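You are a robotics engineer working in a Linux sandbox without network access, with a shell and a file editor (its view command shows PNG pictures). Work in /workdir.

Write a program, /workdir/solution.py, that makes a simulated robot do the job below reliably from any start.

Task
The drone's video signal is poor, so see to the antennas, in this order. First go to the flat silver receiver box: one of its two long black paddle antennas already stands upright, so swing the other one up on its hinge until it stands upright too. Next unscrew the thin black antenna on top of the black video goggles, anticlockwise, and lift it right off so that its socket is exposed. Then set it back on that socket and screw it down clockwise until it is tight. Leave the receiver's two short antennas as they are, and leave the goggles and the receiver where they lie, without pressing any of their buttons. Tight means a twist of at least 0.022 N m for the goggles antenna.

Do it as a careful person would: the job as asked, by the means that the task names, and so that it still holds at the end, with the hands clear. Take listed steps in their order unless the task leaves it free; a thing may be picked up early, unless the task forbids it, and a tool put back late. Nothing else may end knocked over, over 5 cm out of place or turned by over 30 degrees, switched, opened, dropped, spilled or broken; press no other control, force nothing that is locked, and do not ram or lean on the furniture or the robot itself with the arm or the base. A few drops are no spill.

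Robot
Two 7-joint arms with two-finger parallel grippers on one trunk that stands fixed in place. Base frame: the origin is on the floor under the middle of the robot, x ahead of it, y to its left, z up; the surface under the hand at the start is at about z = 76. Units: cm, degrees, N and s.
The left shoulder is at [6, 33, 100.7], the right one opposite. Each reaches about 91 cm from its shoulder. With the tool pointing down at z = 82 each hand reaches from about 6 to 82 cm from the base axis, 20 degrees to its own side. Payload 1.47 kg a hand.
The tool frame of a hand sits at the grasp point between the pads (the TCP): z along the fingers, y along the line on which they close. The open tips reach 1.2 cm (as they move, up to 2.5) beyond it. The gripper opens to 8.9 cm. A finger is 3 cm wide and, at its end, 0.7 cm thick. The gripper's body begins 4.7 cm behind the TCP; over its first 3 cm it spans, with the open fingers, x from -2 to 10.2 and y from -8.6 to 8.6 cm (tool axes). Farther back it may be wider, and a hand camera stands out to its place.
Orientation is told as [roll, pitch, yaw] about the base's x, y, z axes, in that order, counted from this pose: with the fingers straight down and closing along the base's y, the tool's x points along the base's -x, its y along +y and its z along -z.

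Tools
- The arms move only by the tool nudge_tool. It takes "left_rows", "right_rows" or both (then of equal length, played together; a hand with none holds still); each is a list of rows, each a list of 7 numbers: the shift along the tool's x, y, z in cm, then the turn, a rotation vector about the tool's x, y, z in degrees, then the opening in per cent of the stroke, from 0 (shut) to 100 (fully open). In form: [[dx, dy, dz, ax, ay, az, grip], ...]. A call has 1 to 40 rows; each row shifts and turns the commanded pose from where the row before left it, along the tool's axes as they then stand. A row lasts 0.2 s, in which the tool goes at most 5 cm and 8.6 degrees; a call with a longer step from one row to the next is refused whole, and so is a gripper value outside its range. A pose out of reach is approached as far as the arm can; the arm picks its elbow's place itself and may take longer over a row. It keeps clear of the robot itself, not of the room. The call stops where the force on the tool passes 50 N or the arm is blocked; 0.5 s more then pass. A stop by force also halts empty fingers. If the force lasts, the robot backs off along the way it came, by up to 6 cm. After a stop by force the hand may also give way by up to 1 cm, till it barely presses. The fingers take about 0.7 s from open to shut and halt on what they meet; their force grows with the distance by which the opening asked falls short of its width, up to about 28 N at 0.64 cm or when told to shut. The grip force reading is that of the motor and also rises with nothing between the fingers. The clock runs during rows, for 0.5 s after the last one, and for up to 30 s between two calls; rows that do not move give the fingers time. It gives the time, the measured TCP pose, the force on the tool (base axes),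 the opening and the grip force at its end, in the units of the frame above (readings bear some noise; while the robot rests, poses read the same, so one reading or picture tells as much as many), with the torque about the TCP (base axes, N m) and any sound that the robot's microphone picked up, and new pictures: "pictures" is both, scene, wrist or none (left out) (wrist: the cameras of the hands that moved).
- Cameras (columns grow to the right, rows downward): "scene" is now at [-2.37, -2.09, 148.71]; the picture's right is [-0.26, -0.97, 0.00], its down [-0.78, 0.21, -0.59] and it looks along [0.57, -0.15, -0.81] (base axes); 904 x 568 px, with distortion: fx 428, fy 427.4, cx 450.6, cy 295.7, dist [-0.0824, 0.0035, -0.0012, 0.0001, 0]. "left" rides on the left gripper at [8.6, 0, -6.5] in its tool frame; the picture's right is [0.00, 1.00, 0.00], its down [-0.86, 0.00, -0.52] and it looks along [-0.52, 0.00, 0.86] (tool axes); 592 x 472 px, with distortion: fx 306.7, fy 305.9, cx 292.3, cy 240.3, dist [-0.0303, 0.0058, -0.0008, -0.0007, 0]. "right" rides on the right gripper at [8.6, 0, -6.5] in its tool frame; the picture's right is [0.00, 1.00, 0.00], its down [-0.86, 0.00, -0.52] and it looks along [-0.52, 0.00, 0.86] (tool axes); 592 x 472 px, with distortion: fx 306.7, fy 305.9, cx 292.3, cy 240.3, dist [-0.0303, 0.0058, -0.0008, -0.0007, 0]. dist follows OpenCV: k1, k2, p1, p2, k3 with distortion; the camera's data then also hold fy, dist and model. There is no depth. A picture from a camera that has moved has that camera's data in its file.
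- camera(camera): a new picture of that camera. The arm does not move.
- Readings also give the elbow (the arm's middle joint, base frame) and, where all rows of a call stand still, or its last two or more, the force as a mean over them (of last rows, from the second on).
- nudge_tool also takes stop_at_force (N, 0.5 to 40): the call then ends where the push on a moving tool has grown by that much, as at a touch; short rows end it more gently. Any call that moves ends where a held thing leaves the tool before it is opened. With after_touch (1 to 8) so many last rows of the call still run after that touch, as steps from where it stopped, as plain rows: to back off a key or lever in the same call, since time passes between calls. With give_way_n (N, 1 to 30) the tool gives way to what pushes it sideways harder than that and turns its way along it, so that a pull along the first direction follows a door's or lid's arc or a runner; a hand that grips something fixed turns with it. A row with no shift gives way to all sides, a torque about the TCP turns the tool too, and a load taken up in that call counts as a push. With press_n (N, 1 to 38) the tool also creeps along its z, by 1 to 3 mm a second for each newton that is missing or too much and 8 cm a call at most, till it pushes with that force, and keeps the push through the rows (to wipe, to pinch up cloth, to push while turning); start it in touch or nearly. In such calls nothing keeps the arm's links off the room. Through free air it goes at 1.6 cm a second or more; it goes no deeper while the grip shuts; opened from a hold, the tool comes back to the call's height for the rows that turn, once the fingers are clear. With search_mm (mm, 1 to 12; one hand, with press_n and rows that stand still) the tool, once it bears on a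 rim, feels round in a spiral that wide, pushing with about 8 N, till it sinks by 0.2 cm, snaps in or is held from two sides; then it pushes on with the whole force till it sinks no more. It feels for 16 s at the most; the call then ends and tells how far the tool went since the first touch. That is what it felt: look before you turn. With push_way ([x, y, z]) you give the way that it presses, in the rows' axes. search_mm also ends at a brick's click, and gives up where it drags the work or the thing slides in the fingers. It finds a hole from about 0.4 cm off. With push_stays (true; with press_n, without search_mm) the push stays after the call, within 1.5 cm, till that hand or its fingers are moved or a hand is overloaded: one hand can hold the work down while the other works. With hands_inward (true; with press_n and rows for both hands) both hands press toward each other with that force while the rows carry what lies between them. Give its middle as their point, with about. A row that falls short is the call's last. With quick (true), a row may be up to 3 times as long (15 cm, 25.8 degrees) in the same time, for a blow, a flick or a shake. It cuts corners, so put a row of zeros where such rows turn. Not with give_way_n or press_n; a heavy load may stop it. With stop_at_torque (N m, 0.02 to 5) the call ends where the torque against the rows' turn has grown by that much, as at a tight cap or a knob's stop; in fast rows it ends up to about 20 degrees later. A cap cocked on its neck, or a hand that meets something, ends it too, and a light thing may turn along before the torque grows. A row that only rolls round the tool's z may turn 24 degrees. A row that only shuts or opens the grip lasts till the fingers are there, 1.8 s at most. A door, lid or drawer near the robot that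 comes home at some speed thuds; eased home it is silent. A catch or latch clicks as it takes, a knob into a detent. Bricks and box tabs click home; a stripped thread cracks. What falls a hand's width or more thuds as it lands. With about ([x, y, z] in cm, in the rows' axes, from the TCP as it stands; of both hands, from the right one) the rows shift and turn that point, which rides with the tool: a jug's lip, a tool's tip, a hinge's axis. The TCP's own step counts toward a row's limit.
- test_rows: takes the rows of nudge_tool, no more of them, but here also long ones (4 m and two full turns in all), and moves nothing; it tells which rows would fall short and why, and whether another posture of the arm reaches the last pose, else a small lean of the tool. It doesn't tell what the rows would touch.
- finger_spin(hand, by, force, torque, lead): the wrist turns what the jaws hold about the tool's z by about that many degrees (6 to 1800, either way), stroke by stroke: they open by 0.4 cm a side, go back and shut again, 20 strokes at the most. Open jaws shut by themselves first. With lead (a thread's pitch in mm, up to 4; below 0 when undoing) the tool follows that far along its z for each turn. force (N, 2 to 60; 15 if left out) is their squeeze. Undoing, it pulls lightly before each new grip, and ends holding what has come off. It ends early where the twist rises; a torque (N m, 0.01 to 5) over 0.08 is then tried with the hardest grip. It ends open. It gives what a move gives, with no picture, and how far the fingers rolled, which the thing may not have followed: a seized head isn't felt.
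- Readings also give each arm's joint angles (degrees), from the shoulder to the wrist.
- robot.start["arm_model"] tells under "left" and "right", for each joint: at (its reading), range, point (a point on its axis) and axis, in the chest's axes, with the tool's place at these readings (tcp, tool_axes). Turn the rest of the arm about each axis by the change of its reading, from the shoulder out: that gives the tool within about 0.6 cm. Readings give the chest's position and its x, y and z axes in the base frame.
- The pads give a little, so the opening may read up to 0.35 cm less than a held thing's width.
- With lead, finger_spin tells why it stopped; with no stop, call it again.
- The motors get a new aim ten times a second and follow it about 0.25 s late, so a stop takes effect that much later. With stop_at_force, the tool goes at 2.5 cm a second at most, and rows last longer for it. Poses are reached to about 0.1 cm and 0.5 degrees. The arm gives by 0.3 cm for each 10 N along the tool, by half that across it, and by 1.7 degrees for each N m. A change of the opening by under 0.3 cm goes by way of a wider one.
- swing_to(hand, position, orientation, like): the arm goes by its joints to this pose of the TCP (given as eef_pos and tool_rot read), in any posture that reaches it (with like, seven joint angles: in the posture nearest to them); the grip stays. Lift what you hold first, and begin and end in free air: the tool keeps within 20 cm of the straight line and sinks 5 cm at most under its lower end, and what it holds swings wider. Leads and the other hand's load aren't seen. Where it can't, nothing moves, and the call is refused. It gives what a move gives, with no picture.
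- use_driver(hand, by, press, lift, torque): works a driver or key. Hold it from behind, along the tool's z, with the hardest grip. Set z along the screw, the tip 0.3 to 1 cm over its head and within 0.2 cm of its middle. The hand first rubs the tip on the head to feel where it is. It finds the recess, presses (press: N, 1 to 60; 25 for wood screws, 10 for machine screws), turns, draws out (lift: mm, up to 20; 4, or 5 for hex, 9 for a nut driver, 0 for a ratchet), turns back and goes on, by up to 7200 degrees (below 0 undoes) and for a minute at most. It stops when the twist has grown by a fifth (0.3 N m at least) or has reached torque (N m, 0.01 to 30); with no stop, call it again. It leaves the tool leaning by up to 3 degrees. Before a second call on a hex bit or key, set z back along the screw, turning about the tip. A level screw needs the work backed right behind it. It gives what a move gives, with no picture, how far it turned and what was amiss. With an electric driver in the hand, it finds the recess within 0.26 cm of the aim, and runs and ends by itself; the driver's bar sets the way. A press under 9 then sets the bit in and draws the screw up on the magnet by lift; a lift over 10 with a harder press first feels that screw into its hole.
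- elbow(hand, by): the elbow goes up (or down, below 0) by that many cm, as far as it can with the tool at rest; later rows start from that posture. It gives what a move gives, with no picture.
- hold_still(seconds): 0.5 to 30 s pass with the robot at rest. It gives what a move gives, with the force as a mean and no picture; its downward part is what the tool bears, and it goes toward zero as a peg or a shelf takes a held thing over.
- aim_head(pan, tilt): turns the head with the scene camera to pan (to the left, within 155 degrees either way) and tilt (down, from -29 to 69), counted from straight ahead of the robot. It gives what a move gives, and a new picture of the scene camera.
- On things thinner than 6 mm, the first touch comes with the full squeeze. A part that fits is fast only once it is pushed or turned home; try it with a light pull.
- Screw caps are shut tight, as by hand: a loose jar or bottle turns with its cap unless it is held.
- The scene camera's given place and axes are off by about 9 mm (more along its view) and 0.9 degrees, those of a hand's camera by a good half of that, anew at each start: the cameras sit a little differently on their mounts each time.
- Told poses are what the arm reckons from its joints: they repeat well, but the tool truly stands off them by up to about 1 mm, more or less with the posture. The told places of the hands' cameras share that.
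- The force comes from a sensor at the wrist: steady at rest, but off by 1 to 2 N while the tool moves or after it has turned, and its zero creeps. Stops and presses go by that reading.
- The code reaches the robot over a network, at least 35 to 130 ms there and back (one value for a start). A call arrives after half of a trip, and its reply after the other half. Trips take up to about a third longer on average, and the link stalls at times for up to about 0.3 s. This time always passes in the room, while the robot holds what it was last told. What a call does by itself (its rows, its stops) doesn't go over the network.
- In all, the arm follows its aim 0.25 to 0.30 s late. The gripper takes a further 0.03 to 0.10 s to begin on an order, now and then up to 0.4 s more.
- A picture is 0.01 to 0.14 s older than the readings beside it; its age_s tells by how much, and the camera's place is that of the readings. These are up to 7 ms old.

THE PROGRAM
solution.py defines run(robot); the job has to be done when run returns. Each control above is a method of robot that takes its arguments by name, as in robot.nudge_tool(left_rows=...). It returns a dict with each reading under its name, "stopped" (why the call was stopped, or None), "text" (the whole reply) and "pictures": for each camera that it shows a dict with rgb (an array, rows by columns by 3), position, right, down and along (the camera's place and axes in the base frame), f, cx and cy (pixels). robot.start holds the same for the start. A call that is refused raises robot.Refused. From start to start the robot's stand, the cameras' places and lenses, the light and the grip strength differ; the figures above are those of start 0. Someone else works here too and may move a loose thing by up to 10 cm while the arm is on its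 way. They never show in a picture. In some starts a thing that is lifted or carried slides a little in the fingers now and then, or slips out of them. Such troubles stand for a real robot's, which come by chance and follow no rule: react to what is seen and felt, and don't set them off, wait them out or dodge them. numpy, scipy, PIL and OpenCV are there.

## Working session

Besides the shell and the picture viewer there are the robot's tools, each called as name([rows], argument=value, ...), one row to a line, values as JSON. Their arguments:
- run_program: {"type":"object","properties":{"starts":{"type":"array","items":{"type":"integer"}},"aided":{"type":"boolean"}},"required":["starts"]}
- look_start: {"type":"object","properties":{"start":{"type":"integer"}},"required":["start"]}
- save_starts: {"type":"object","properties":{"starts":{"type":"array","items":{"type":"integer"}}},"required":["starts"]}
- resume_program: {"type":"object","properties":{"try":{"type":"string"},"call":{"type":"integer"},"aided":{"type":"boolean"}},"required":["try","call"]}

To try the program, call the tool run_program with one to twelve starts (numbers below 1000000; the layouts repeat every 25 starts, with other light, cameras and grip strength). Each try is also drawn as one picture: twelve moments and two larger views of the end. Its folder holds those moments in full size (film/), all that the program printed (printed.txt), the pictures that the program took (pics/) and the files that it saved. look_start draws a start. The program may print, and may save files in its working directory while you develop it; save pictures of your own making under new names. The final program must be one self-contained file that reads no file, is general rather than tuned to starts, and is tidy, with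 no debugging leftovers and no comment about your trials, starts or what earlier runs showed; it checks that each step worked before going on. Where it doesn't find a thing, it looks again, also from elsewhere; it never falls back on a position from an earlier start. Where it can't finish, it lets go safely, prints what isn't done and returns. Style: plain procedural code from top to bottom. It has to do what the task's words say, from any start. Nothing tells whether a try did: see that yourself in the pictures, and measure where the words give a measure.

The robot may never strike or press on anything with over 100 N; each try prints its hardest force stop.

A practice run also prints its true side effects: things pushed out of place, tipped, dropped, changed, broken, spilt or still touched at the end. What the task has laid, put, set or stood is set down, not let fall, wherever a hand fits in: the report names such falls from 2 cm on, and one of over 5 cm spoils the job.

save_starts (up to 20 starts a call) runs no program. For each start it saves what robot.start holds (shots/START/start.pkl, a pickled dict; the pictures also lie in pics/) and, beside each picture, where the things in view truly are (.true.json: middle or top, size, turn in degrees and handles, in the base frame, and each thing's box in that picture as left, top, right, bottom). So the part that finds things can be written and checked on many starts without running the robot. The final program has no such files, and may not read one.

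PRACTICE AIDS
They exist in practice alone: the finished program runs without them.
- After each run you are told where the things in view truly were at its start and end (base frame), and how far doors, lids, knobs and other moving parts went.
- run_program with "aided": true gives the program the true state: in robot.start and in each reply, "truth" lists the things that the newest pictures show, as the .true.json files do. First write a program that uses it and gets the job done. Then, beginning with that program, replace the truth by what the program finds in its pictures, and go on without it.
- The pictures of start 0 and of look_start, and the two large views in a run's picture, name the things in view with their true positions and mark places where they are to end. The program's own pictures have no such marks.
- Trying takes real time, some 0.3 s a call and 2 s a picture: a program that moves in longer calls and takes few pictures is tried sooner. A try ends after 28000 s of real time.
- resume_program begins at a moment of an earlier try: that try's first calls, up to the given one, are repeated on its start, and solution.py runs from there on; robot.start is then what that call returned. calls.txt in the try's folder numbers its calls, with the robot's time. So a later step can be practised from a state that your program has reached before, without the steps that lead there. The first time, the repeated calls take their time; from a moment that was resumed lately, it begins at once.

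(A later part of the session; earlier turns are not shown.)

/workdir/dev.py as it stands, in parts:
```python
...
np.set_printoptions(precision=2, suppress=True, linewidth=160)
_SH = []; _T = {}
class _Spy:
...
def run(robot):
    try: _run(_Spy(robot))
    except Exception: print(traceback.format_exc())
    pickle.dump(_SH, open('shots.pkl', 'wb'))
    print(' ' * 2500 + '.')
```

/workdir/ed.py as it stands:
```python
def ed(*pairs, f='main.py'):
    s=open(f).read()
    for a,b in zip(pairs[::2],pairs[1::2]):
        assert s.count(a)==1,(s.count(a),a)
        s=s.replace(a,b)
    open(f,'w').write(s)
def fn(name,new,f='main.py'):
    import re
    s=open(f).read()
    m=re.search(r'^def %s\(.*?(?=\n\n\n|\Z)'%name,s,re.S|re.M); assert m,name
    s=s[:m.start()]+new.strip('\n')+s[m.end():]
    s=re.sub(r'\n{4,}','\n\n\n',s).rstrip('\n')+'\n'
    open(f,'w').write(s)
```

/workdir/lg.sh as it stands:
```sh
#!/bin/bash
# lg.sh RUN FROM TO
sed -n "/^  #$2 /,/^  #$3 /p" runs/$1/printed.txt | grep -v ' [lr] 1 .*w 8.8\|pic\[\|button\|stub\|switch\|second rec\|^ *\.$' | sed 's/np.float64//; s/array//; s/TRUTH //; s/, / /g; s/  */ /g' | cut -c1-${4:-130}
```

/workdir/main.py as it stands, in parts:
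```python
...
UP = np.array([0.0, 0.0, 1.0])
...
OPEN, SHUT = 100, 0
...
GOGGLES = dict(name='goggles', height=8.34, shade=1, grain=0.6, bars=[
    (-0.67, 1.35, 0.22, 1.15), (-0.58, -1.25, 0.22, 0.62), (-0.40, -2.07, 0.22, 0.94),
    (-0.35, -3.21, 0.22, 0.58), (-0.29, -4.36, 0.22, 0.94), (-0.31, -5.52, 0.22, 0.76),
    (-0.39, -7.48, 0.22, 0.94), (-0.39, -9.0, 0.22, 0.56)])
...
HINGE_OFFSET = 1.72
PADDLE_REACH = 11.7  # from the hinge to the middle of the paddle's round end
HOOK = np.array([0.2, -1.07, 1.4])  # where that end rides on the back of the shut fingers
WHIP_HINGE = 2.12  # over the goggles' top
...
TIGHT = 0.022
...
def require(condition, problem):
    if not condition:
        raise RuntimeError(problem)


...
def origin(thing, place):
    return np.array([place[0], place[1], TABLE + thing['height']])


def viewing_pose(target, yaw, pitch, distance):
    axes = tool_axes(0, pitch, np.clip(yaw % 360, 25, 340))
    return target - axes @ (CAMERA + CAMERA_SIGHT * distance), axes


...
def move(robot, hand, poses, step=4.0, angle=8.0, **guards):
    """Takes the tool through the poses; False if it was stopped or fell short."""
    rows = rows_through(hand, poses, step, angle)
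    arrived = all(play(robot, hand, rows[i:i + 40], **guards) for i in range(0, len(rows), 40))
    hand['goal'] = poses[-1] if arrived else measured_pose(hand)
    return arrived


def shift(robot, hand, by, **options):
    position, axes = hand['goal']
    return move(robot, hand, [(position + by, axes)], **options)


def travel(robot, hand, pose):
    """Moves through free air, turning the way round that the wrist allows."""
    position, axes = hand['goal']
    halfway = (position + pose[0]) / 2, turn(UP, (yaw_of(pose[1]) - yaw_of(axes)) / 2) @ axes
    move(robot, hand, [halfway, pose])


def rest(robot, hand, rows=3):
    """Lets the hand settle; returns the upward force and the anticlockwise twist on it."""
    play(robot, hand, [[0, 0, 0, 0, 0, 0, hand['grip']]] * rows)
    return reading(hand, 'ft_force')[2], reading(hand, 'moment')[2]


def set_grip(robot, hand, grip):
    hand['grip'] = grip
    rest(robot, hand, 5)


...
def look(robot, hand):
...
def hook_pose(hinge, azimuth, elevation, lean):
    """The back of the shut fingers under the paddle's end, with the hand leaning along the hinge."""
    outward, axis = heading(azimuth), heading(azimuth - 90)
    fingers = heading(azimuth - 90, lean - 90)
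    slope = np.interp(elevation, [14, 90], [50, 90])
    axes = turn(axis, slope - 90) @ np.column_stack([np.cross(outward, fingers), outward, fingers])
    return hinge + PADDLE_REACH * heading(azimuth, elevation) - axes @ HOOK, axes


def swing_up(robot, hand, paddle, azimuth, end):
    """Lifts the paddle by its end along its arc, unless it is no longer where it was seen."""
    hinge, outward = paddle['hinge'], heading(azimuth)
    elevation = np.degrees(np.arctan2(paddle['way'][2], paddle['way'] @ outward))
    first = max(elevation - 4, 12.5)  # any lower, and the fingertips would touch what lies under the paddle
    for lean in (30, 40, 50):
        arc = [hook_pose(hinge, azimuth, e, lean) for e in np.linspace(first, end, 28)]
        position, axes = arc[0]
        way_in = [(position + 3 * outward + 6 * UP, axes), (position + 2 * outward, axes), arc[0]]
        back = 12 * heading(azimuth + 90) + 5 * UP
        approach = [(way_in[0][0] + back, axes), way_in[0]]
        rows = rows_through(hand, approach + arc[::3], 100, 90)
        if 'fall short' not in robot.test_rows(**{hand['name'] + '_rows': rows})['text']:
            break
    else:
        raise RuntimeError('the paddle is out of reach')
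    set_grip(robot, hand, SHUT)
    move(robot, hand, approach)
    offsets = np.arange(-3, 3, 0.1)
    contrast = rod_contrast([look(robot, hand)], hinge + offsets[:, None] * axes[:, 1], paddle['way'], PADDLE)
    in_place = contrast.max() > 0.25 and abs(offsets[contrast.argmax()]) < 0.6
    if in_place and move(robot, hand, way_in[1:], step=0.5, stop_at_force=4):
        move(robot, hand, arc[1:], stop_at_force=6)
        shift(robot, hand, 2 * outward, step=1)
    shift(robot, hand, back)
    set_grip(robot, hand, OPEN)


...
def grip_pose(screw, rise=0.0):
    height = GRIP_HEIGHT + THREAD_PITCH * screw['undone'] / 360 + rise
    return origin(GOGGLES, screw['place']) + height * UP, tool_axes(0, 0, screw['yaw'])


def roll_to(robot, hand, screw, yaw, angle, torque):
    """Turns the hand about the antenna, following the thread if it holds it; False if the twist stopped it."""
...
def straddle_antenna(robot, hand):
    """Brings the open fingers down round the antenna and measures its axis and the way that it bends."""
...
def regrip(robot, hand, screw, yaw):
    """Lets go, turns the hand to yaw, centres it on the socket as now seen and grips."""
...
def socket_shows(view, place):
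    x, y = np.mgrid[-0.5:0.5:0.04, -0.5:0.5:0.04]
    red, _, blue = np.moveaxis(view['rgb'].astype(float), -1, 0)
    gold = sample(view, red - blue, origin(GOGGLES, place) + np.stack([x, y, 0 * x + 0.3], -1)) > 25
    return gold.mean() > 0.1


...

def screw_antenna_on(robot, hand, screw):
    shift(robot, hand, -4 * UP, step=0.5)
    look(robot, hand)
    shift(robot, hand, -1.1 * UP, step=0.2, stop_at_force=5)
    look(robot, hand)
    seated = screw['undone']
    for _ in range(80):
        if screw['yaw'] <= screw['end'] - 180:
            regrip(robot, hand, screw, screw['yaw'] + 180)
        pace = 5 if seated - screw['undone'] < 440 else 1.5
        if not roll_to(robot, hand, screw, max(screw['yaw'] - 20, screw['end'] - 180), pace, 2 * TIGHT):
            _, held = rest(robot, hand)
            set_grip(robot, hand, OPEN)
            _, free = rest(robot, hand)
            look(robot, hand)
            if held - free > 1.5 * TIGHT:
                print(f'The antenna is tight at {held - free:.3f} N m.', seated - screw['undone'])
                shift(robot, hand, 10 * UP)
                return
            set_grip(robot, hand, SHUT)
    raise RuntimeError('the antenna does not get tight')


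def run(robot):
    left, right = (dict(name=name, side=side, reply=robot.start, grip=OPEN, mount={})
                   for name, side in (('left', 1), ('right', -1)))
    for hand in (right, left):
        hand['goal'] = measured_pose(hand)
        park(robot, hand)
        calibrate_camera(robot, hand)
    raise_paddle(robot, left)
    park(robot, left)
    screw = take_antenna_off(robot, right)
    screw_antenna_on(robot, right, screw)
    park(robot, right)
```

```bash
cd /workdir && ./lg.sh 010_start1 178 217 100; ./lg.sh 010_start1 35 43 100
```

```text
 #178 r 14 [53.71 -21.38 88.28] [-0.2 0.1 170.0] [-0.1 -0.1 0.2] 0.0 w 1.09 
 #179 r 14 [53.72 -21.37 88.28] [-0.2 0.1 150.8] [0.1 0.2 0.2] 0.0 w 1.09 stopped in row 14 (right h
 #180 r 3 [53.72 -21.37 88.28] [-0.2 0.1 150.9] [-0.2 0.1 0.5] 0.0 w 1.09 
 #181 r 5 [53.72 -21.37 88.28] [-0.2 0.1 150.9] [0.0 0.1 0.2] 0.0 w 8.88 
 #182 r 3 [53.72 -21.37 88.28] [-0.2 0.1 150.9] [0.0 0.2 0.1] -0.01 w 8.88 
 goggles antenna [53.2 -21.0 88.5] 47.0 0 [84.5 92.4]
 #185 r 5 [53.72 -21.37 88.28] [-0.2 0.1 150.9] [0.1 0.1 0.0] -0.01 w 1.09 
 #186 r 1 [53.72 -21.37 88.28] [-0.2 0.1 150.4] [0.4 0.3 0.0] 0.04 w 1.09 
 #187 r 5 [53.72 -21.37 88.28] [-0.2 0.1 150.1] [-0.2 0.0 0.1] 0.01 w 8.83 
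 #188 r 12 [53.66 -21.35 88.3] [0.2 -0.1 -29.8] [2.5 4.1 0.5] 0.01 w 8.83 
> climb (([ 53.74 -21.43 11.85]) (0.8712265730321158))
 #192 r 5 [53.76 -21.38 88.33] [0.1 0.0 -29.9] [1.6 4.0 0.9] -0.01 w 1.09 
 #193 r 14 [53.77 -21.38 88.33] [0.1 0.0 -32.0] [0.1 -0.1 0.1] -0.03 w 1.09 stopped in row 3 (right 
 #194 r 3 [53.77 -21.38 88.33] [0.1 0.0 -31.9] [0.1 -0.2 0.1] -0.02 w 1.09 
 #195 r 5 [53.77 -21.37 88.33] [0.1 0.0 -32.0] [-0.1 0.0 -0.1] 0.0 w 8.88 
 #196 r 3 [53.77 -21.37 88.33] [0.1 0.0 -32.0] [0.1 0.0 0.0] 0.01 w 8.88 
 goggles antenna [53.3 -21.0 88.5] 46.0 0 [84.5 92.4]
 #199 r 5 [53.76 -21.37 88.33] [0.1 0.0 -32.0] [0.2 0.0 -0.1] -0.02 w 1.09 
 #200 r 14 [53.76 -21.38 88.33] [0.1 0.0 -32.6] [0.2 -0.2 -0.2] -0.01 w 1.09 stopped in row 3 (right
 #201 r 3 [53.76 -21.37 88.33] [0.1 0.0 -32.6] [-0.2 -0.3 0.0] 0.0 w 1.09 
 #202 r 5 [53.76 -21.37 88.33] [0.1 0.0 -32.6] [0.0 0.0 0.0] 0.0 w 8.88 
 #203 r 3 [53.76 -21.37 88.33] [0.1 0.0 -32.6] [0.0 -0.1 0.0] 0.0 w 8.88 
 #206 r 5 [53.76 -21.37 88.33] [0.1 0.0 -32.6] [-0.2 -0.1 0.2] -0.01 w 1.09 
 #207 r 14 [53.78 -21.41 88.33] [0.1 -0.1 -33.8] [0.5 -0.7 0.0] -0.03 w 1.09 stopped in row 3 (right
 #208 r 3 [53.77 -21.4 88.33] [0.1 -0.1 -33.8] [0.2 -0.9 0.1] -0.02 w 1.09 
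 #209 r 5 [53.76 -21.36 88.32] [0.1 -0.1 -33.8] [0.0 0.1 0.1] 0.01 w 8.88 
 #210 r 3 [53.76 -21.36 88.32] [0.1 -0.1 -33.8] [0.1 0.0 0.1] 0.0 w 8.88 
 video goggles [48.3 -27.0 80.3] -79.0 0 [75.8 84.8]
 goggles antenna [53.3 -21.1 88.5] 45.0 0 [84.5 92.4]
 #213 r 5 [53.76 -21.36 88.32] [0.1 -0.1 -33.8] [0.0 -0.3 0.1] -0.01 w 1.09 
 #214 r 14 [53.78 -21.39 88.32] [0.1 -0.1 -35.0] [0.0 -0.8 0.0] -0.03 w 1.09 stopped in row 3 (right
 #215 r 3 [53.77 -21.38 88.32] [0.1 -0.1 -35.0] [0.3 -0.8 0.2] -0.02 w 1.09 
 #216 r 5 [53.76 -21.35 88.32] [0.1 -0.1 -34.9] [0.0 -0.3 -0.2] -0.01 w 8.88 
 #217 r 3 [53.76 -21.35 88.32] [0.1 -0.1 -34.9] [0.0 -0.4 0.2] -0.02 w 8.88 
 #35 l 18 [65.4 37.5 80.13] [-44.1 -22.3 0.4] [0.4 0.4 -0.3] 0.02 w 0.0 
 #36 l 27 [61.89 27.96 90.4] [-4.9 -30.3 -17.7] [0.5 1.0 1.4] -0.07 w 0.0 stopped in row 25 (left ha
 #37 l 3 [62.62 29.86 90.33] [-4.9 -30.3 -17.7] [0.3 0.8 0.3] -0.06 w 0.0 
 #38 l 4 [51.31 33.99 95.35] [-4.9 -30.3 -17.7] [0.4 1.1 0.0] -0.08 w 0.0 
 #39 l 5 [51.31 33.98 95.34] [-4.9 -30.3 -17.7] [0.4 1.1 0.2] -0.08 w 8.88 
 #40 l 33 [61.48 15.16 101.85] [0.1 0.3 86.0] [3.3 6.1 1.5] 0.01 w 8.88 
 first receiver paddle antenna [61.6 25.1 83.4] 73.7
 video receiver [55.3 19.2 77.0] -69.0 0 [76.0 78.0]
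 #43 l 30 [56.57 29.92 101.74] [-0.2 -0.2 -48.9] [2.0 3.8 0.6] 0.0 w 8.88 
```

```bash
cd /workdir && grep '#88 \|#90 \|#99 \|#101 \|#110 \|#112 ' runs/010_start2/printed.txt; python3 - <<'E'
from ed import *
ed("PADDLE_REACH = 11.7  # from the hinge to the middle of the paddle's round end","PADDLE_LENGTH = 12.25",
"PADDLE_REACH *","PADDLE_LENGTH *",
"[0.2, -1.07, 1.4])  # where that end rides","[0.2, -1.2, 1.75])  # where the paddle's end rides",
"max(elevation - 4, 12.5)","max(elevation - 4, 11.5)",
"""            _, held = rest(robot, hand)
            set_grip(robot, hand, OPEN)
            _, free = rest(robot, hand)
""","""            roll_to(robot, hand, screw, screw['yaw'] - 1.5, 0.5, 0.3)
            held = np.mean([rest(robot, hand)[1] for _ in range(3)])
            set_grip(robot, hand, OPEN)
            free = np.mean([rest(robot, hand)[1] for _ in range(3)])
            stops += 1
            require(stops < 5, 'no twist')
""","    seated = screw['undone']\n","    seated, stops = screw['undone'], 0\n","1.5 * TIGHT","1.3 * TIGHT")
ed("    print(' ' * 2500 + '.')\n","    open('log.txt', 'w').write(''.join(_L))\n","_SH = []","""_L = []; _print = print
def print(*a):
    s = ' '.join(map(str, a)); _L.append(s + '\\n')
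    if s[:1] not in ' >': _print(s)
_SH = []""",f='dev.py')
E
sed -i 's/printed.txt/log.txt/' lg.sh; cat main.py dev.py > solution.py
```

```text
  #88 r 1 [53.67, -26.79, 88.27] [0.0, -0.1, -158.1] [-0.2, 0.0, -0.2] -0.01 w 8.87  
  #90 r 1 [53.61, -26.65, 88.29] [0.0, -0.1, -158.1] [0.0, -0.1, -0.1] -0.01 w 8.87  
  #99 r 1 [53.63, -26.65, 88.24] [-0.1, 0.2, 150.2] [-0.5, 1.0, 1.1] -0.01 w 8.87  
  #101 r 1 [53.66, -26.54, 88.24] [-0.1, 0.2, 150.2] [-0.6, 1.1, 1.2] 0.0 w 8.87  
  #110 r 1 [53.69, -26.51, 88.27] [-0.2, 0.2, 150.2] [-0.4, 0.5, 1.1] -0.01 w 8.83  
  #112 r 1 [53.85, -26.35, 88.25] [-0.1, 0.2, 150.2] [-0.3, 0.2, 1.2] -0.01 w 8.83  
```

run_program(starts=[3,4,5,6], aided=true)

```text
start 3: the program ran to its end; ended at 206 s after 125 calls; force stops 0; side effects: head pad tipped; goggles was pushed out of place; strap top was pushed out of place; strap left was pushed out of place; goggles antenna is still touched; picture: runs/011_start3/film.png
truly, at the start (base frame, cm): first receiver paddle antenna middle [68.6, 26.1, 78.7], turned to 13.7 degrees (shut 14.0, open 90.0); video goggles middle [53.1, -32.3, 80.3], turned -79.0 degrees; goggles antenna middle [59.1, -26.6, 88.5], turned -79.0 degrees; goggles search button middle [58.4, -25.5, 84.3], slid to -0.0 (shut 0.0, open 0.1); first goggles side strap middle [39.6, -26.2, 77.7], its own corners [[45.1, -25.1, 79.5], [43.8, -25.2, 81.6], [35.7, -31.9, 76.3], [38.1, -31.9, 76.3]], 59% lying open; goggles top strap middle [42.6, -34.0, 80.2], its own corners [[44.8, -34.6, 84.3], [44.7, -32.2, 84.3], [39.7, -33.6, 76.3], [40.2, -35.9, 76.3]], 61% lying open; goggles band down button middle [60.3, -34.2, 84.2], slid to -0.0 (shut 0.0, open 0.1); goggles head pad middle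 [37.7, -34.9, 76.3], turned -87.0 degrees; front right motor middle [73.7, -27.3, 97.0], turned to -0.0 degrees (shut 0.0, open 360.0); second goggles side strap middle [42.4, -42.1, 77.4], its own corners [[47.1, -42.7, 81.5], [48.5, -41.7, 79.8], [38.5, -37.7, 76.3], [36.2, -38.2, 76.3]], 76% lying open; camera power button middle [73.1, -7.7, 90.6], slid to -0.0 (shut 0.0, open 0.1); camera record button middle [70.9, -2.3, 90.6], slid to -0.0 (shut 0.0, open 0.1); action camera middle [73.1, -4.3, 90.1], turned -90.0 degrees; transmitter power button middle [73.2, -23.3, 81.7], slid to -0.0 (shut 0.0, open 0.1); transmitter bind button middle [73.6, -22.0, 81.7], slid to -0.0 (shut 0.0, open 0.1); transmitter beeper button middle [74.0, -20.7, 81.7], slid to -0.0 (shut 0.0, open 0.1)
truly, at the end (base frame, cm): first receiver paddle antenna middle [66.4, 19.2, 83.7], turned to 90.0 degrees (shut 14.0, open 90.0); video goggles middle [53.1, -32.1, 84.7], turned -79.0 degrees; goggles antenna middle [57.9, -26.5, 93.1], turned 47.0 degrees; goggles search button middle [58.3, -25.5, 88.9], slid to -0.0 (shut 0.0, open 0.1); goggles power button middle [59.0, -28.8, 88.8], slid to -0.0 (shut 0.0, open 0.1); goggles channel up button middle [59.3, -30.0, 88.8], slid to -0.0 (shut 0.0, open 0.1); goggles band up button middle [59.6, -31.1, 88.8], slid to -0.0 (shut 0.0, open 0.1); goggles menu button middle [59.8, -32.2, 88.7], slid to -0.0 (shut 0.0, open 0.1); goggles band down button middle [60.2, -34.2, 88.7], slid to -0.0 (shut 0.0, open 0.1); goggles channel down button middle [60.4, -35.7, 88.7], slid to -0.0 (shut 0.0, open 0.1); front right motor middle [73.7, -27.3, 97.0], turned to -0.0 degrees (shut 0.0, open 360.0); goggles top strap middle [43.6, -33.6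, 83.8], its own corners [[44.7, -34.6, 88.4], [44.6, -32.2, 88.5], [42.2, -32.9, 79.2], [42.2, -35.3, 79.4]], 37% lying open; transmitter power button middle [73.2, -23.3, 81.7], slid to -0.0 (shut 0.0, open 0.1); transmitter bind button middle [73.6, -22.0, 81.7], slid to -0.0 (shut 0.0, open 0.1); transmitter beeper button middle [74.0, -20.7, 81.7], slid to -0.0 (shut 0.0, open 0.1); first goggles side strap middle [42.5, -26.6, 79.8], its own corners [[45.1, -24.9, 83.9], [43.8, -25.0, 85.9], [39.6, -30.7, 76.4], [41.3, -31.1, 78.1]], 53% lying open
truly, parts that move: first receiver paddle antenna turns from 14 (shut) to 90 (open) degrees: 13.7 at the start, 13.7 to 90 on the way, 90 at the end; goggles search button slides from 0 (shut) to 1 (open) mm: -0 at the start, -0 to -0 on the way, -0 at the end; goggles band down button slides from 0 (shut) to 1 (open) mm: -0 at the start, -0 to -0 on the way, -0 at the end; front right motor turns from 0 (shut) to 360 (open) degrees: -0 at the start, -0 to -0 on the way, -0 at the end; camera power button slides from 0 (shut) to 1 (open) mm: -0 at the start, -0 to -0 on the way, -0 at the end; camera record button slides from 0 (shut) to 1 (open) mm: -0 at the start, -0 to -0 on the way, -0 at the end; transmitter power button slides from 0 (shut) to 1 (open) mm: -0 at the start, -0 to -0 on the way, -0 at the end; transmitter bind button slides from 0 (shut) to 1 (open) mm: -0 at the start, -0 to -0 on the way, -0 at the end
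Traceback (most recent call last):
  File "solution.py", line 598, in run
    try: _run(_Spy(robot))
         ~~~~^^^^^^^^^^^^^
  File "solution.py", line 550, in run
    screw = take_antenna_off(robot, right)
  File "solution.py", line 511, in take_antenna_off
    require(socket_shows(look(robot, hand), screw['place']), 'the socket does not show')
    ~~~~~~~^^^^^^^^^^^^^^^^^^^^^^^^^^^^^^^^^^^^^^^^^^^^^^^^^^^^^^^^^^^^^^^^^^^^^^^^^^^^^
  File "solution.py", line 49, in require
    raise RuntimeError(problem)
RuntimeError: the socket does not show

start 4: the program ran to its end; ended at 303 s after 180 calls; force stops 0; side effects: none; picture: runs/011_start4/film.png
truly, at the start (base frame, cm): first receiver paddle antenna middle [63.6, 31.1, 78.7], turned to 13.7 degrees (shut 14.0, open 90.0); video goggles middle [48.1, -27.3, 80.3], turned -79.0 degrees; goggles antenna middle [54.1, -21.6, 88.5], turned -79.0 degrees; goggles search button middle [53.4, -20.5, 84.3], slid to -0.0 (shut 0.0, open 0.1); goggles power button middle [54.1, -23.8, 84.2], slid to -0.0 (shut 0.0, open 0.1); goggles channel up button middle [54.4, -25.0, 84.2], slid to -0.0 (shut 0.0, open 0.1); goggles band up button middle [54.7, -26.1, 84.2], slid to -0.0 (shut 0.0, open 0.1); goggles menu button middle [54.9, -27.2, 84.2], slid to -0.0 (shut 0.0, open 0.1); goggles band down button middle [55.3, -29.2, 84.2], slid to -0.0 (shut 0.0, open 0.1); goggles channel down button middle [55.6, -30.7, 84.2], slid to -0.0 (shut 0.0, open 0.1); front right motor middle [68.7, -22.3, 97.0], turned to -0.0 degrees (shut 0.0, open 360.0); first goggles side strap middle [34.6, -21.2, 77.7], its own corners [[40.1, -20.1, 79.5], [38.8, -20.2, 81.6], [30.7, -26.9, 76.3], [33.1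, -26.9, 76.3]], 59% lying open; goggles top strap middle [37.6, -29.0, 80.2], its own corners [[39.8, -29.6, 84.3], [39.7, -27.2, 84.3], [34.7, -28.6, 76.3], [35.2, -30.9, 76.3]], 61% lying open; front left motor middle [68.7, 23.7, 97.0], turned to -0.0 degrees (shut 0.0, open 360.0); camera power button middle [68.1, -2.7, 90.6], slid to -0.0 (shut 0.0, open 0.1); camera record button middle [65.9, 2.7, 90.6], slid to -0.0 (shut 0.0, open 0.1)
truly, at the end (base frame, cm): first receiver paddle antenna middle [61.5, 24.7, 83.7], turned to 89.0 degrees (shut 14.0, open 90.0); video goggles middle [48.4, -26.9, 80.3], turned -82.0 degrees; goggles antenna middle [53.7, -21.4, 88.5], turned 47.0 degrees; goggles top strap middle [37.9, -28.2, 80.2], its own corners [[40.0, -28.7, 84.3], [40.1, -26.3, 84.3], [34.9, -28.0, 76.3], [35.6, -30.3, 76.3]], 64% lying open; goggles band down button middle [55.4, -29.2, 84.2], slid to -0.0 (shut 0.0, open 0.1); goggles band up button middle [55.0, -26.1, 84.2], slid to -0.0 (shut 0.0, open 0.1); goggles channel down button middle [55.7, -30.7, 84.2], slid to -0.0 (shut 0.0, open 0.1); goggles power button middle [54.6, -23.8, 84.2], slid to -0.0 (shut 0.0, open 0.1); goggles search button middle [54.1, -20.4, 84.3], slid to -0.0 (shut 0.0, open 0.1); second goggles side strap middle [38.0, -36.9, 77.4], its own corners [[41.8, -37.0, 81.5], [43.3, -36.0, 79.8], [34.2, -32.3, 76.3], [31.9, -33.0, 76.3]], 77% lying open; first goggles side strap middle [34.9, -21.0, 77.7], its own corners [[40.9, -19.3, 79.5], [39.6, -19.2, 81.6], [30.8, -26.7, 76.3], [33.1, -26.6, 76.3]], 62% lying open; goggles head pad middle [33.0, -29.5, 76.4], turned -81.0 degrees; front left motor middle [68.7, 23.7, 97.0], turned to -0.0 degrees (shut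 0.0, open 360.0); front right motor middle [68.7, -22.3, 97.0], turned to -0.0 degrees (shut 0.0, open 360.0); second receiver paddle antenna middle [62.8, 21.5, 83.9], turned to 90.0 degrees (shut 13.0, open 90.0); first receiver stub antenna middle [56.8, 26.5, 77.2], turned to -0.0 degrees (shut 0.0, open 90.0)
truly, parts that move: first receiver paddle antenna turns from 14 (shut) to 90 (open) degrees: 13.7 at the start, 13.7 to 89 on the way, 89 at the end; goggles search button slides from 0 (shut) to 1 (open) mm: -0 at the start, -0 to -0 on the way, -0 at the end; goggles power button slides from 0 (shut) to 1 (open) mm: -0 at the start, -0 to -0 on the way, -0 at the end; goggles channel up button slides from 0 (shut) to 1 (open) mm: -0 at the start, -0 to -0 on the way, -0 at the end; goggles band up button slides from 0 (shut) to 1 (open) mm: -0 at the start, -0 to -0 on the way, -0 at the end; goggles menu button slides from 0 (shut) to 1 (open) mm: -0 at the start, -0 to -0 on the way, -0 at the end; goggles band down button slides from 0 (shut) to 1 (open) mm: -0 at the start, -0 to -0 on the way, -0 at the end; goggles channel down button slides from 0 (shut) to 1 (open) mm: -0 at the start, -0 to -0 on the way, -0 at the end
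The antenna is tight at 0.060 N m. 543.0

start 5: the program ran to its end; ended at 298 s after 177 calls; force stops 0; side effects: none; picture: runs/011_start5/film.png
truly, at the start (base frame, cm): first receiver paddle antenna middle [63.6, 26.1, 78.7], turned to 13.7 degrees (shut 14.0, open 90.0); video goggles middle [48.1, -32.3, 80.3], turned -79.0 degrees; goggles antenna middle [54.1, -26.6, 88.5], turned -79.0 degrees; goggles search button middle [53.4, -25.5, 84.3], slid to -0.0 (shut 0.0, open 0.1); goggles power button middle [54.1, -28.8, 84.2], slid to -0.0 (shut 0.0, open 0.1); goggles channel up button middle [54.4, -30.0, 84.2], slid to -0.0 (shut 0.0, open 0.1); goggles band up button middle [54.7, -31.1, 84.2], slid to -0.0 (shut 0.0, open 0.1); goggles menu button middle [54.9, -32.2, 84.2], slid to -0.0 (shut 0.0, open 0.1); front right motor middle [68.7, -27.3, 97.0], turned to -0.0 degrees (shut 0.0, open 360.0); goggles band down button middle [55.3, -34.2, 84.2], slid to -0.0 (shut 0.0, open 0.1); goggles channel down button middle [55.6, -35.7, 84.2], slid to -0.0 (shut 0.0, open 0.1); camera power button middle [68.1, -7.7, 90.6], slid to -0.0 (shut 0.0, open 0.1); goggles top strap middle [37.6, -34.0, 80.2], its own corners [[39.8, -34.6, 84.3], [39.7, -32.2, 84.3], [34.7, -33.6, 76.3], [35.2, -35.9, 76.3]], 61% lying open; first goggles side strap middle [34.6, -26.2, 77.7], its own corners [[40.1, -25.1, 79.5], [38.8, -25.2, 81.6], [30.7, -31.9, 76.3], [33.1, -31.9, 76.3]], 59% lying open; front left motor middle [68.7, 18.7, 97.0], turned to -0.0 degrees (shut 0.0, open 360.0); camera record button middle [65.9, -2.3, 90.6], slid to -0.0 (shut 0.0, open 0.1)
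truly, at the end (base frame, cm): first receiver paddle antenna middle [61.4, 19.6, 83.7], turned to 88.9 degrees (shut 14.0, open 90.0); video goggles middle [48.1, -32.3, 80.3], turned -77.0 degrees; goggles antenna middle [52.9, -26.2, 88.5], turned 45.0 degrees; goggles top strap middle [37.6, -34.1, 80.1], its own corners [[39.9, -34.9, 84.3], [39.7, -32.5, 84.3], [34.7, -33.5, 76.3], [35.2, -35.9, 76.3]], 60% lying open; goggles search button middle [53.1, -25.3, 84.3], slid to -0.0 (shut 0.0, open 0.1); goggles power button middle [53.9, -28.6, 84.2], slid to -0.0 (shut 0.0, open 0.1); goggles band down button middle [55.3, -33.9, 84.2], slid to -0.0 (shut 0.0, open 0.1); goggles channel down button middle [55.6, -35.4, 84.2], slid to -0.0 (shut 0.0, open 0.1); first goggles side strap middle [34.5, -26.3, 77.7], its own corners [[39.8, -25.4, 79.5], [38.5, -25.5, 81.6], [30.7, -31.9, 76.3], [33.1, -31.9, 76.3]], 64% lying open; goggles head pad middle [32.7, -34.9, 76.3], turned -86.0 degrees; front right motor middle [68.7, -27.3, 97.0], turned to -0.0 degrees (shut 0.0, open 360.0); second goggles side strap middle [37.5, -42.1, 77.4], its own corners [[42.5, -42.9, 81.5], [43.8, -41.9, 79.8], [33.6, -37.7, 76.3], [31.2, -38.2, 76.3]], 74% lying open; front left motor middle [68.7, 18.7, 97.0], turned to -0.0 degrees (shut 0.0, open 360.0); first receiver stub antenna middle [56.8, 21.3, 77.2], turned to -0.0 degrees (shut 0.0, open 90.0); second receiver paddle antenna middle [62.7, 16.4, 83.9], turned to 90.0 degrees (shut 13.0, open 90.0); video receiver middle [55.9, 15.2, 77.0], turned -68.0 degrees
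truly, parts that move: first receiver paddle antenna turns from 14 (shut) to 90 (open) degrees: 13.7 at the start, 13.7 to 88.9 on the way, 88.9 at the end; goggles search button slides from 0 (shut) to 1 (open) mm: -0 at the start, -0 to -0 on the way, -0 at the end; goggles power button slides from 0 (shut) to 1 (open) mm: -0 at the start, -0 to -0 on the way, -0 at the end; goggles channel up button slides from 0 (shut) to 1 (open) mm: -0 at the start, -0 to -0 on the way, -0 at the end; goggles band up button slides from 0 (shut) to 1 (open) mm: -0 at the start, -0 to -0 on the way, -0 at the end; goggles menu button slides from 0 (shut) to 1 (open) mm: -0 at the start, -0 to -0 on the way, -0 at the end; front right motor turns from 0 (shut) to 360 (open) degrees: -0 at the start, -0 to -0 on the way, -0 at the end; goggles band down button slides from 0 (shut) to 1 (open) mm: -0 at the start, -0 to -0 on the way, -0 at the end
The antenna is tight at 0.050 N m. 542.6998254669861

start 6: the program ran to its end; ended at 373 s after 216 calls; force stops 0; side effects: none; picture: runs/011_start6/film.png
truly, at the start (base frame, cm): first receiver paddle antenna middle [68.6, 26.1, 78.7], turned to 13.7 degrees (shut 14.0, open 90.0); video goggles middle [53.1, -32.3, 80.3], turned -79.0 degrees; goggles antenna middle [59.1, -26.6, 88.5], turned -79.0 degrees; goggles search button middle [58.4, -25.5, 84.3], slid to -0.0 (shut 0.0, open 0.1); first goggles side strap middle [39.6, -26.2, 77.7], its own corners [[45.1, -25.1, 79.5], [43.8, -25.2, 81.6], [35.7, -31.9, 76.3], [38.1, -31.9, 76.3]], 59% lying open; goggles power button middle [59.1, -28.8, 84.2], slid to -0.0 (shut 0.0, open 0.1); goggles top strap middle [42.6, -34.0, 80.2], its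 own corners [[44.8, -34.6, 84.3], [44.7, -32.2, 84.3], [39.7, -33.6, 76.3], [40.2, -35.9, 76.3]], 61% lying open; goggles band up button middle [59.7, -31.1, 84.2], slid to -0.0 (shut 0.0, open 0.1); goggles menu button middle [59.9, -32.2, 84.2], slid to -0.0 (shut 0.0, open 0.1); goggles band down button middle [60.3, -34.2, 84.2], slid to -0.0 (shut 0.0, open 0.1); goggles head pad middle [37.7, -34.9, 76.3], turned -87.0 degrees; camera power button middle [73.1, -7.7, 90.6], slid to -0.0 (shut 0.0, open 0.1); camera record button middle [70.9, -2.3, 90.6], slid to -0.0 (shut 0.0, open 0.1); action camera middle [73.1, -4.3, 90.1], turned -90.0 degrees; second goggles side strap middle [42.4, -42.1, 77.4], its own corners [[47.1, -42.7, 81.5], [48.5, -41.7, 79.8], [38.5, -37.7, 76.3], [36.2, -38.2, 76.3]], 76% lying open; transmitter power button middle [73.2, -23.3, 81.7], slid to -0.0 (shut 0.0, open 0.1)
truly, at the end (base frame, cm): first receiver paddle antenna middle [66.5, 19.1, 83.7], turned to 90.0 degrees (shut 14.0, open 90.0); video goggles middle [52.9, -32.4, 80.3], turned -78.0 degrees; goggles antenna middle [57.7, -26.4, 88.5], turned 45.0 degrees; goggles top strap middle [42.6, -34.1, 80.1], its own corners [[44.7, -35.0, 84.3], [44.5, -32.6, 84.3], [39.7, -33.5, 76.3], [40.2, -35.9, 76.3]], 56% lying open; first goggles side strap middle [39.5, -26.3, 77.7], its own corners [[44.7, -25.5, 79.5], [43.4, -25.5, 81.6], [35.7, -31.9, 76.3], [38.1, -31.9, 76.3]], 64% lying open; goggles search button middle [58.0, -25.5, 84.3], slid to -0.0 (shut 0.0, open 0.1); goggles head pad middle [37.7, -34.9, 76.3], turned -86.0 degrees; goggles band down button middle [60.1, -34.1, 84.2], slid to -0.0 (shut 0.0, open 0.1); goggles channel down button middle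 [60.4, -35.6, 84.2], slid to -0.0 (shut 0.0, open 0.1); second goggles side strap middle [42.5, -42.2, 77.3], its own corners [[47.2, -43.0, 81.5], [48.5, -42.0, 79.8], [38.6, -37.7, 76.3], [36.2, -38.2, 76.3]], 75% lying open; front right motor middle [73.7, -27.3, 97.0], turned to -0.0 degrees (shut 0.0, open 360.0); front left motor middle [73.7, 18.7, 97.0], turned to -0.0 degrees (shut 0.0, open 360.0); first receiver stub antenna middle [61.9, 21.1, 77.2], turned to -0.0 degrees (shut 0.0, open 90.0); second receiver paddle antenna middle [67.7, 16.0, 83.9], turned to 90.0 degrees (shut 13.0, open 90.0); video receiver middle [60.8, 15.0, 77.0], turned -70.0 degrees; transmitter power button middle [73.2, -23.3, 81.7], slid to -0.0 (shut 0.0, open 0.1)
truly, parts that move: first receiver paddle antenna turns from 14 (shut) to 90 (open) degrees: 13.7 at the start, 13.7 to 90 on the way, 90 at the end; goggles search button slides from 0 (shut) to 1 (open) mm: -0 at the start, -0 to -0 on the way, -0 at the end; goggles power button slides from 0 (shut) to 1 (open) mm: -0 at the start, -0 to -0 on the way, -0 at the end; goggles band up button slides from 0 (shut) to 1 (open) mm: -0 at the start, -0 to -0 on the way, -0 at the end; goggles menu button slides from 0 (shut) to 1 (open) mm: -0 at the start, -0 to -0 on the way, -0 at the end; goggles band down button slides from 0 (shut) to 1 (open) mm: -0 at the start, -0 to -0 on the way, -0 at the end; camera power button slides from 0 (shut) to 1 (open) mm: -0 at the start, -0 to -0 on the way, -0 at the end; camera record button slides from 0 (shut) to 1 (open) mm: -0 at the start, -0 to -0 on the way, -0 at the end
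The antenna is tight at 0.090 N m. 541.4
```

```bash
cd /workdir; ./lg.sh 011_start3 111 125 100; for s in 3 4 5 6; do grep -B4 'holds_on' runs/011_start$s/log.txt | grep ' r 3\|holds' | awk '/holds/{print $3; next}{printf "%s z=%s F=%s | ",$1,$6,$12}'; done; grep 'stopped\|TRUTH first receiver paddle\|TRUTH video rec' runs/011_start{3,6}/log.txt | cut -c15-150; grep -A2 '> reconcile' runs/011_start{3,6}/log.txt | grep climb | cut -c15-100
```

```text
 #111 r 4 [58.62 -26.99 88.28] [0.0 0.1 -157.9] [0.2 -0.1 0.1] 0.0 w 8.88 
> climb (([ 58.63 -26.8 11.15]) (0.8822663200532537))
 #115 r 5 [58.53 -26.83 88.26] [0.0 0.1 -157.9] [1.0 1.5 0.4] 0.0 w 1.08 
 #116 r 17 [58.52 -26.84 88.28] [0.0 0.1 -30.1] [1.4 0.0 -0.8] -0.02 w 1.08 
 #117 r 3 [58.52 -26.83 88.28] [0.0 0.0 -30.1] [1.0 -0.2 -0.5] -0.01 w 1.08 
 #118 r 1 [58.51 -26.86 88.43] [0.1 0.0 -30.2] [0.5 -0.5 -3.7] -0.02 w 1.08 
 #119 r 3 [58.63 -26.84 88.65] [0.1 -0.1 -30.1] [3.0 0.5 0.6] -0.02 w 1.08 
 #120 r 1 [58.62 -26.83 88.65] [0.1 -0.1 -30.2] [1.5 -0.3 5.7] -0.02 w 1.08 
> holds_on False
 #121 r 1 [58.62 -26.83 88.65] [0.1 -0.2 -30.2] [1.3 -0.4 5.9] -0.02 w 1.08 
 goggles antenna [58.0 -26.5 88.5] 49.0 0 [84.6 92.4]
 #123 r 10 [58.57 -26.85 93.31] [0.2 0.1 -30.1] [0.6 -0.1 -5.3] -0.02 w 1.08 
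 #124 r 1 [58.53 -26.88 93.26] [0.2 0.1 -30.1] [0.6 -0.3 -5.4] -0.01 w 1.08 
#117 z=88.28] F=-0.5] | #119 z=88.65] F=0.6] | False
#74 z=88.25] F=0.5] | #76 z=88.42] F=-2.9] | True
#85 z=88.27] F=0.6] | #87 z=88.44] F=-2.4] | True
#96 z=88.26] F=0.3] | #98 z=88.43] F=-2.7] | True
#107 z=88.26] F=0.1] | #109 z=88.57] F=0.1] | False
#71 z=88.29] F=-0.4] | #73 z=88.5] F=-3.0] | True
#82 z=88.3] F=0.5] | #84 z=88.45] F=-2.7] | True
#93 z=88.3] F=0.3] | #95 z=88.44] F=-2.9] | True
#104 z=88.28] F=0.0] | #106 z=88.56] F=-0.2] | False
#117 z=88.29] F=-0.9] | #119 z=88.53] F=-3.8] | True
#128 z=88.25] F=-0.9] | #130 z=88.46] F=-4.1] | True
#139 z=88.31] F=1.4] | #141 z=88.44] F=-4.0] | True
#150 z=88.26] F=-1.3] | #152 z=88.57] F=-1.2] | False
3/log.txt:      TRUTH video receiver [61.0, 15.6, 77.0] -66.0 0 [76.0, 78.0]
3/log.txt:      TRUTH first receiver paddle antenna [68.6, 25.2, 79.8] 24.0
3/log.txt:      TRUTH video receiver [60.9, 15.3, 77.0] -68.0 0 [76.0, 78.0]
3/log.txt:      TRUTH first receiver paddle antenna [66.4, 19.2, 83.7] 90.0
3/log.txt:      TRUTH video receiver [60.8, 15.0, 77.0] -69.0 0 [76.0, 78.0]
6/log.txt:      TRUTH video receiver [61.0, 15.6, 77.0] -66.0 0 [76.0, 78.0]
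6/log.txt:      TRUTH first receiver paddle antenna [68.2, 23.9, 81.7] 43.8
6/log.txt:      TRUTH video receiver [60.9, 15.2, 77.0] -68.0 0 [76.0, 78.0]
6/log.txt:      TRUTH first receiver paddle antenna [66.5, 19.1, 83.7] 90.0
6/log.txt:      TRUTH video receiver [60.8, 15.0, 77.0] -70.0 0 [76.0, 78.0]
6/log.txt:  #203 r 14 [58.27, -26.81, 88.26] [0.0, 0.1, 150.1] [0.0, 0.1, 0.3] 0.09 w 1.07 stopped in row 14 (right hand): the torque gr
3/log.txt-> climb (array([70.  , 14.42]), np.float64(0.500912606716156))
3/log.txt-> climb (array([144.59,  88.79]), np.float64(0.6590936183929443))
3/log.txt-> climb (array([68.48, 25.22]), np.float64(0.5427649021148682))
3/log.txt-> climb (array([-178.75,   89.42]), np.float64(0.6737259030342102))
3/log.txt-> climb (array([-232.28,   90.34]), np.float64(0.5800859928131104))
3/log.txt-> climb (array([-206.6 ,   89.67]), np.float64(0.646792471408844))
6/log.txt-> climb (array([69.8 , 13.94]), np.float64(0.5055227875709534))
6/log.txt-> climb (array([163.86,  88.6 ]), np.float64(0.6437459588050842))
6/log.txt-> climb (array([68.08, 45.22]), np.float64(0.6030823588371277))
6/log.txt-> climb (array([-139.82,   89.47]), np.float64(0.662147045135498))
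6/log.txt-> climb (array([-90.17,  90.12]), np.float64(0.576238214969635))
6/log.txt-> climb (array([-103.54,   89.7 ]), np.float64(0.6240186095237732))
```

```bash
cd /workdir && python3 - <<'E'
from ed import *
ed("np.interp(elevation, [14, 90], [50, 90])","np.interp(elevation, [12, 22, 38, 90], [50, 42, 44, 90])",
"[0.2, -1.2, 1.75]","[0.2, -1.2, 1.6]")
fn('holds_on','''
def comes_off(robot, hand, screw):
    """Tries the antenna with a light pull; it is off if nothing resists and the socket comes to light."""
    before, _ = rest(robot, hand)
    for rise in (0.3, 0.6, 1.2):
        move(robot, hand, [grip_pose(screw, rise)])
        if before - rest(robot, hand)[0] > 1.5:
            break
    else:
        if socket_shows(look(robot, hand), screw['place']):
            return True
    move(robot, hand, [grip_pose(screw)], step=0.15, stop_at_force=6)
    return False
''')
fn('take_antenna_off','''
def take_antenna_off(robot, hand, helper):
    screw, bend = straddle_antenna(robot, hand)
    travel(robot, helper, viewing_pose(origin(GOGGLES, screw['place']) + 3 * UP, -80, -35, 32))
    start = screw['end'] - (screw['end'] - bend) % 180  # the pads must close across the bend
    for _ in range(12):
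        regrip(robot, hand, screw, start)
        require(roll_to(robot, hand, screw, screw['end'], 8, 0.4), 'the antenna does not turn')
        if comes_off(robot, hand, screw):
            break
        start = screw['end'] - 180
    else:
        raise RuntimeError('the antenna does not come off')
    move(robot, hand, [grip_pose(screw, 5)], step=0.5)
    require(socket_shows(look(robot, hand), screw['place']), 'the socket does not show')
    look(robot, helper)
    return screw
''')
ed("def screw_antenna_on(robot, hand, screw)","def screw_antenna_on(robot, hand, helper, screw)",
"""    look(robot, hand)
    shift(robot, hand, -1.1""","""    look(robot, hand)
    look(robot, helper)
    shift(robot, hand, -1.1""","off(robot, right)","off(robot, right, left)","on(robot, right, screw)","on(robot, right, left, screw)")
E
cat main.py dev.py > solution.py
```

```text
(no output)
```

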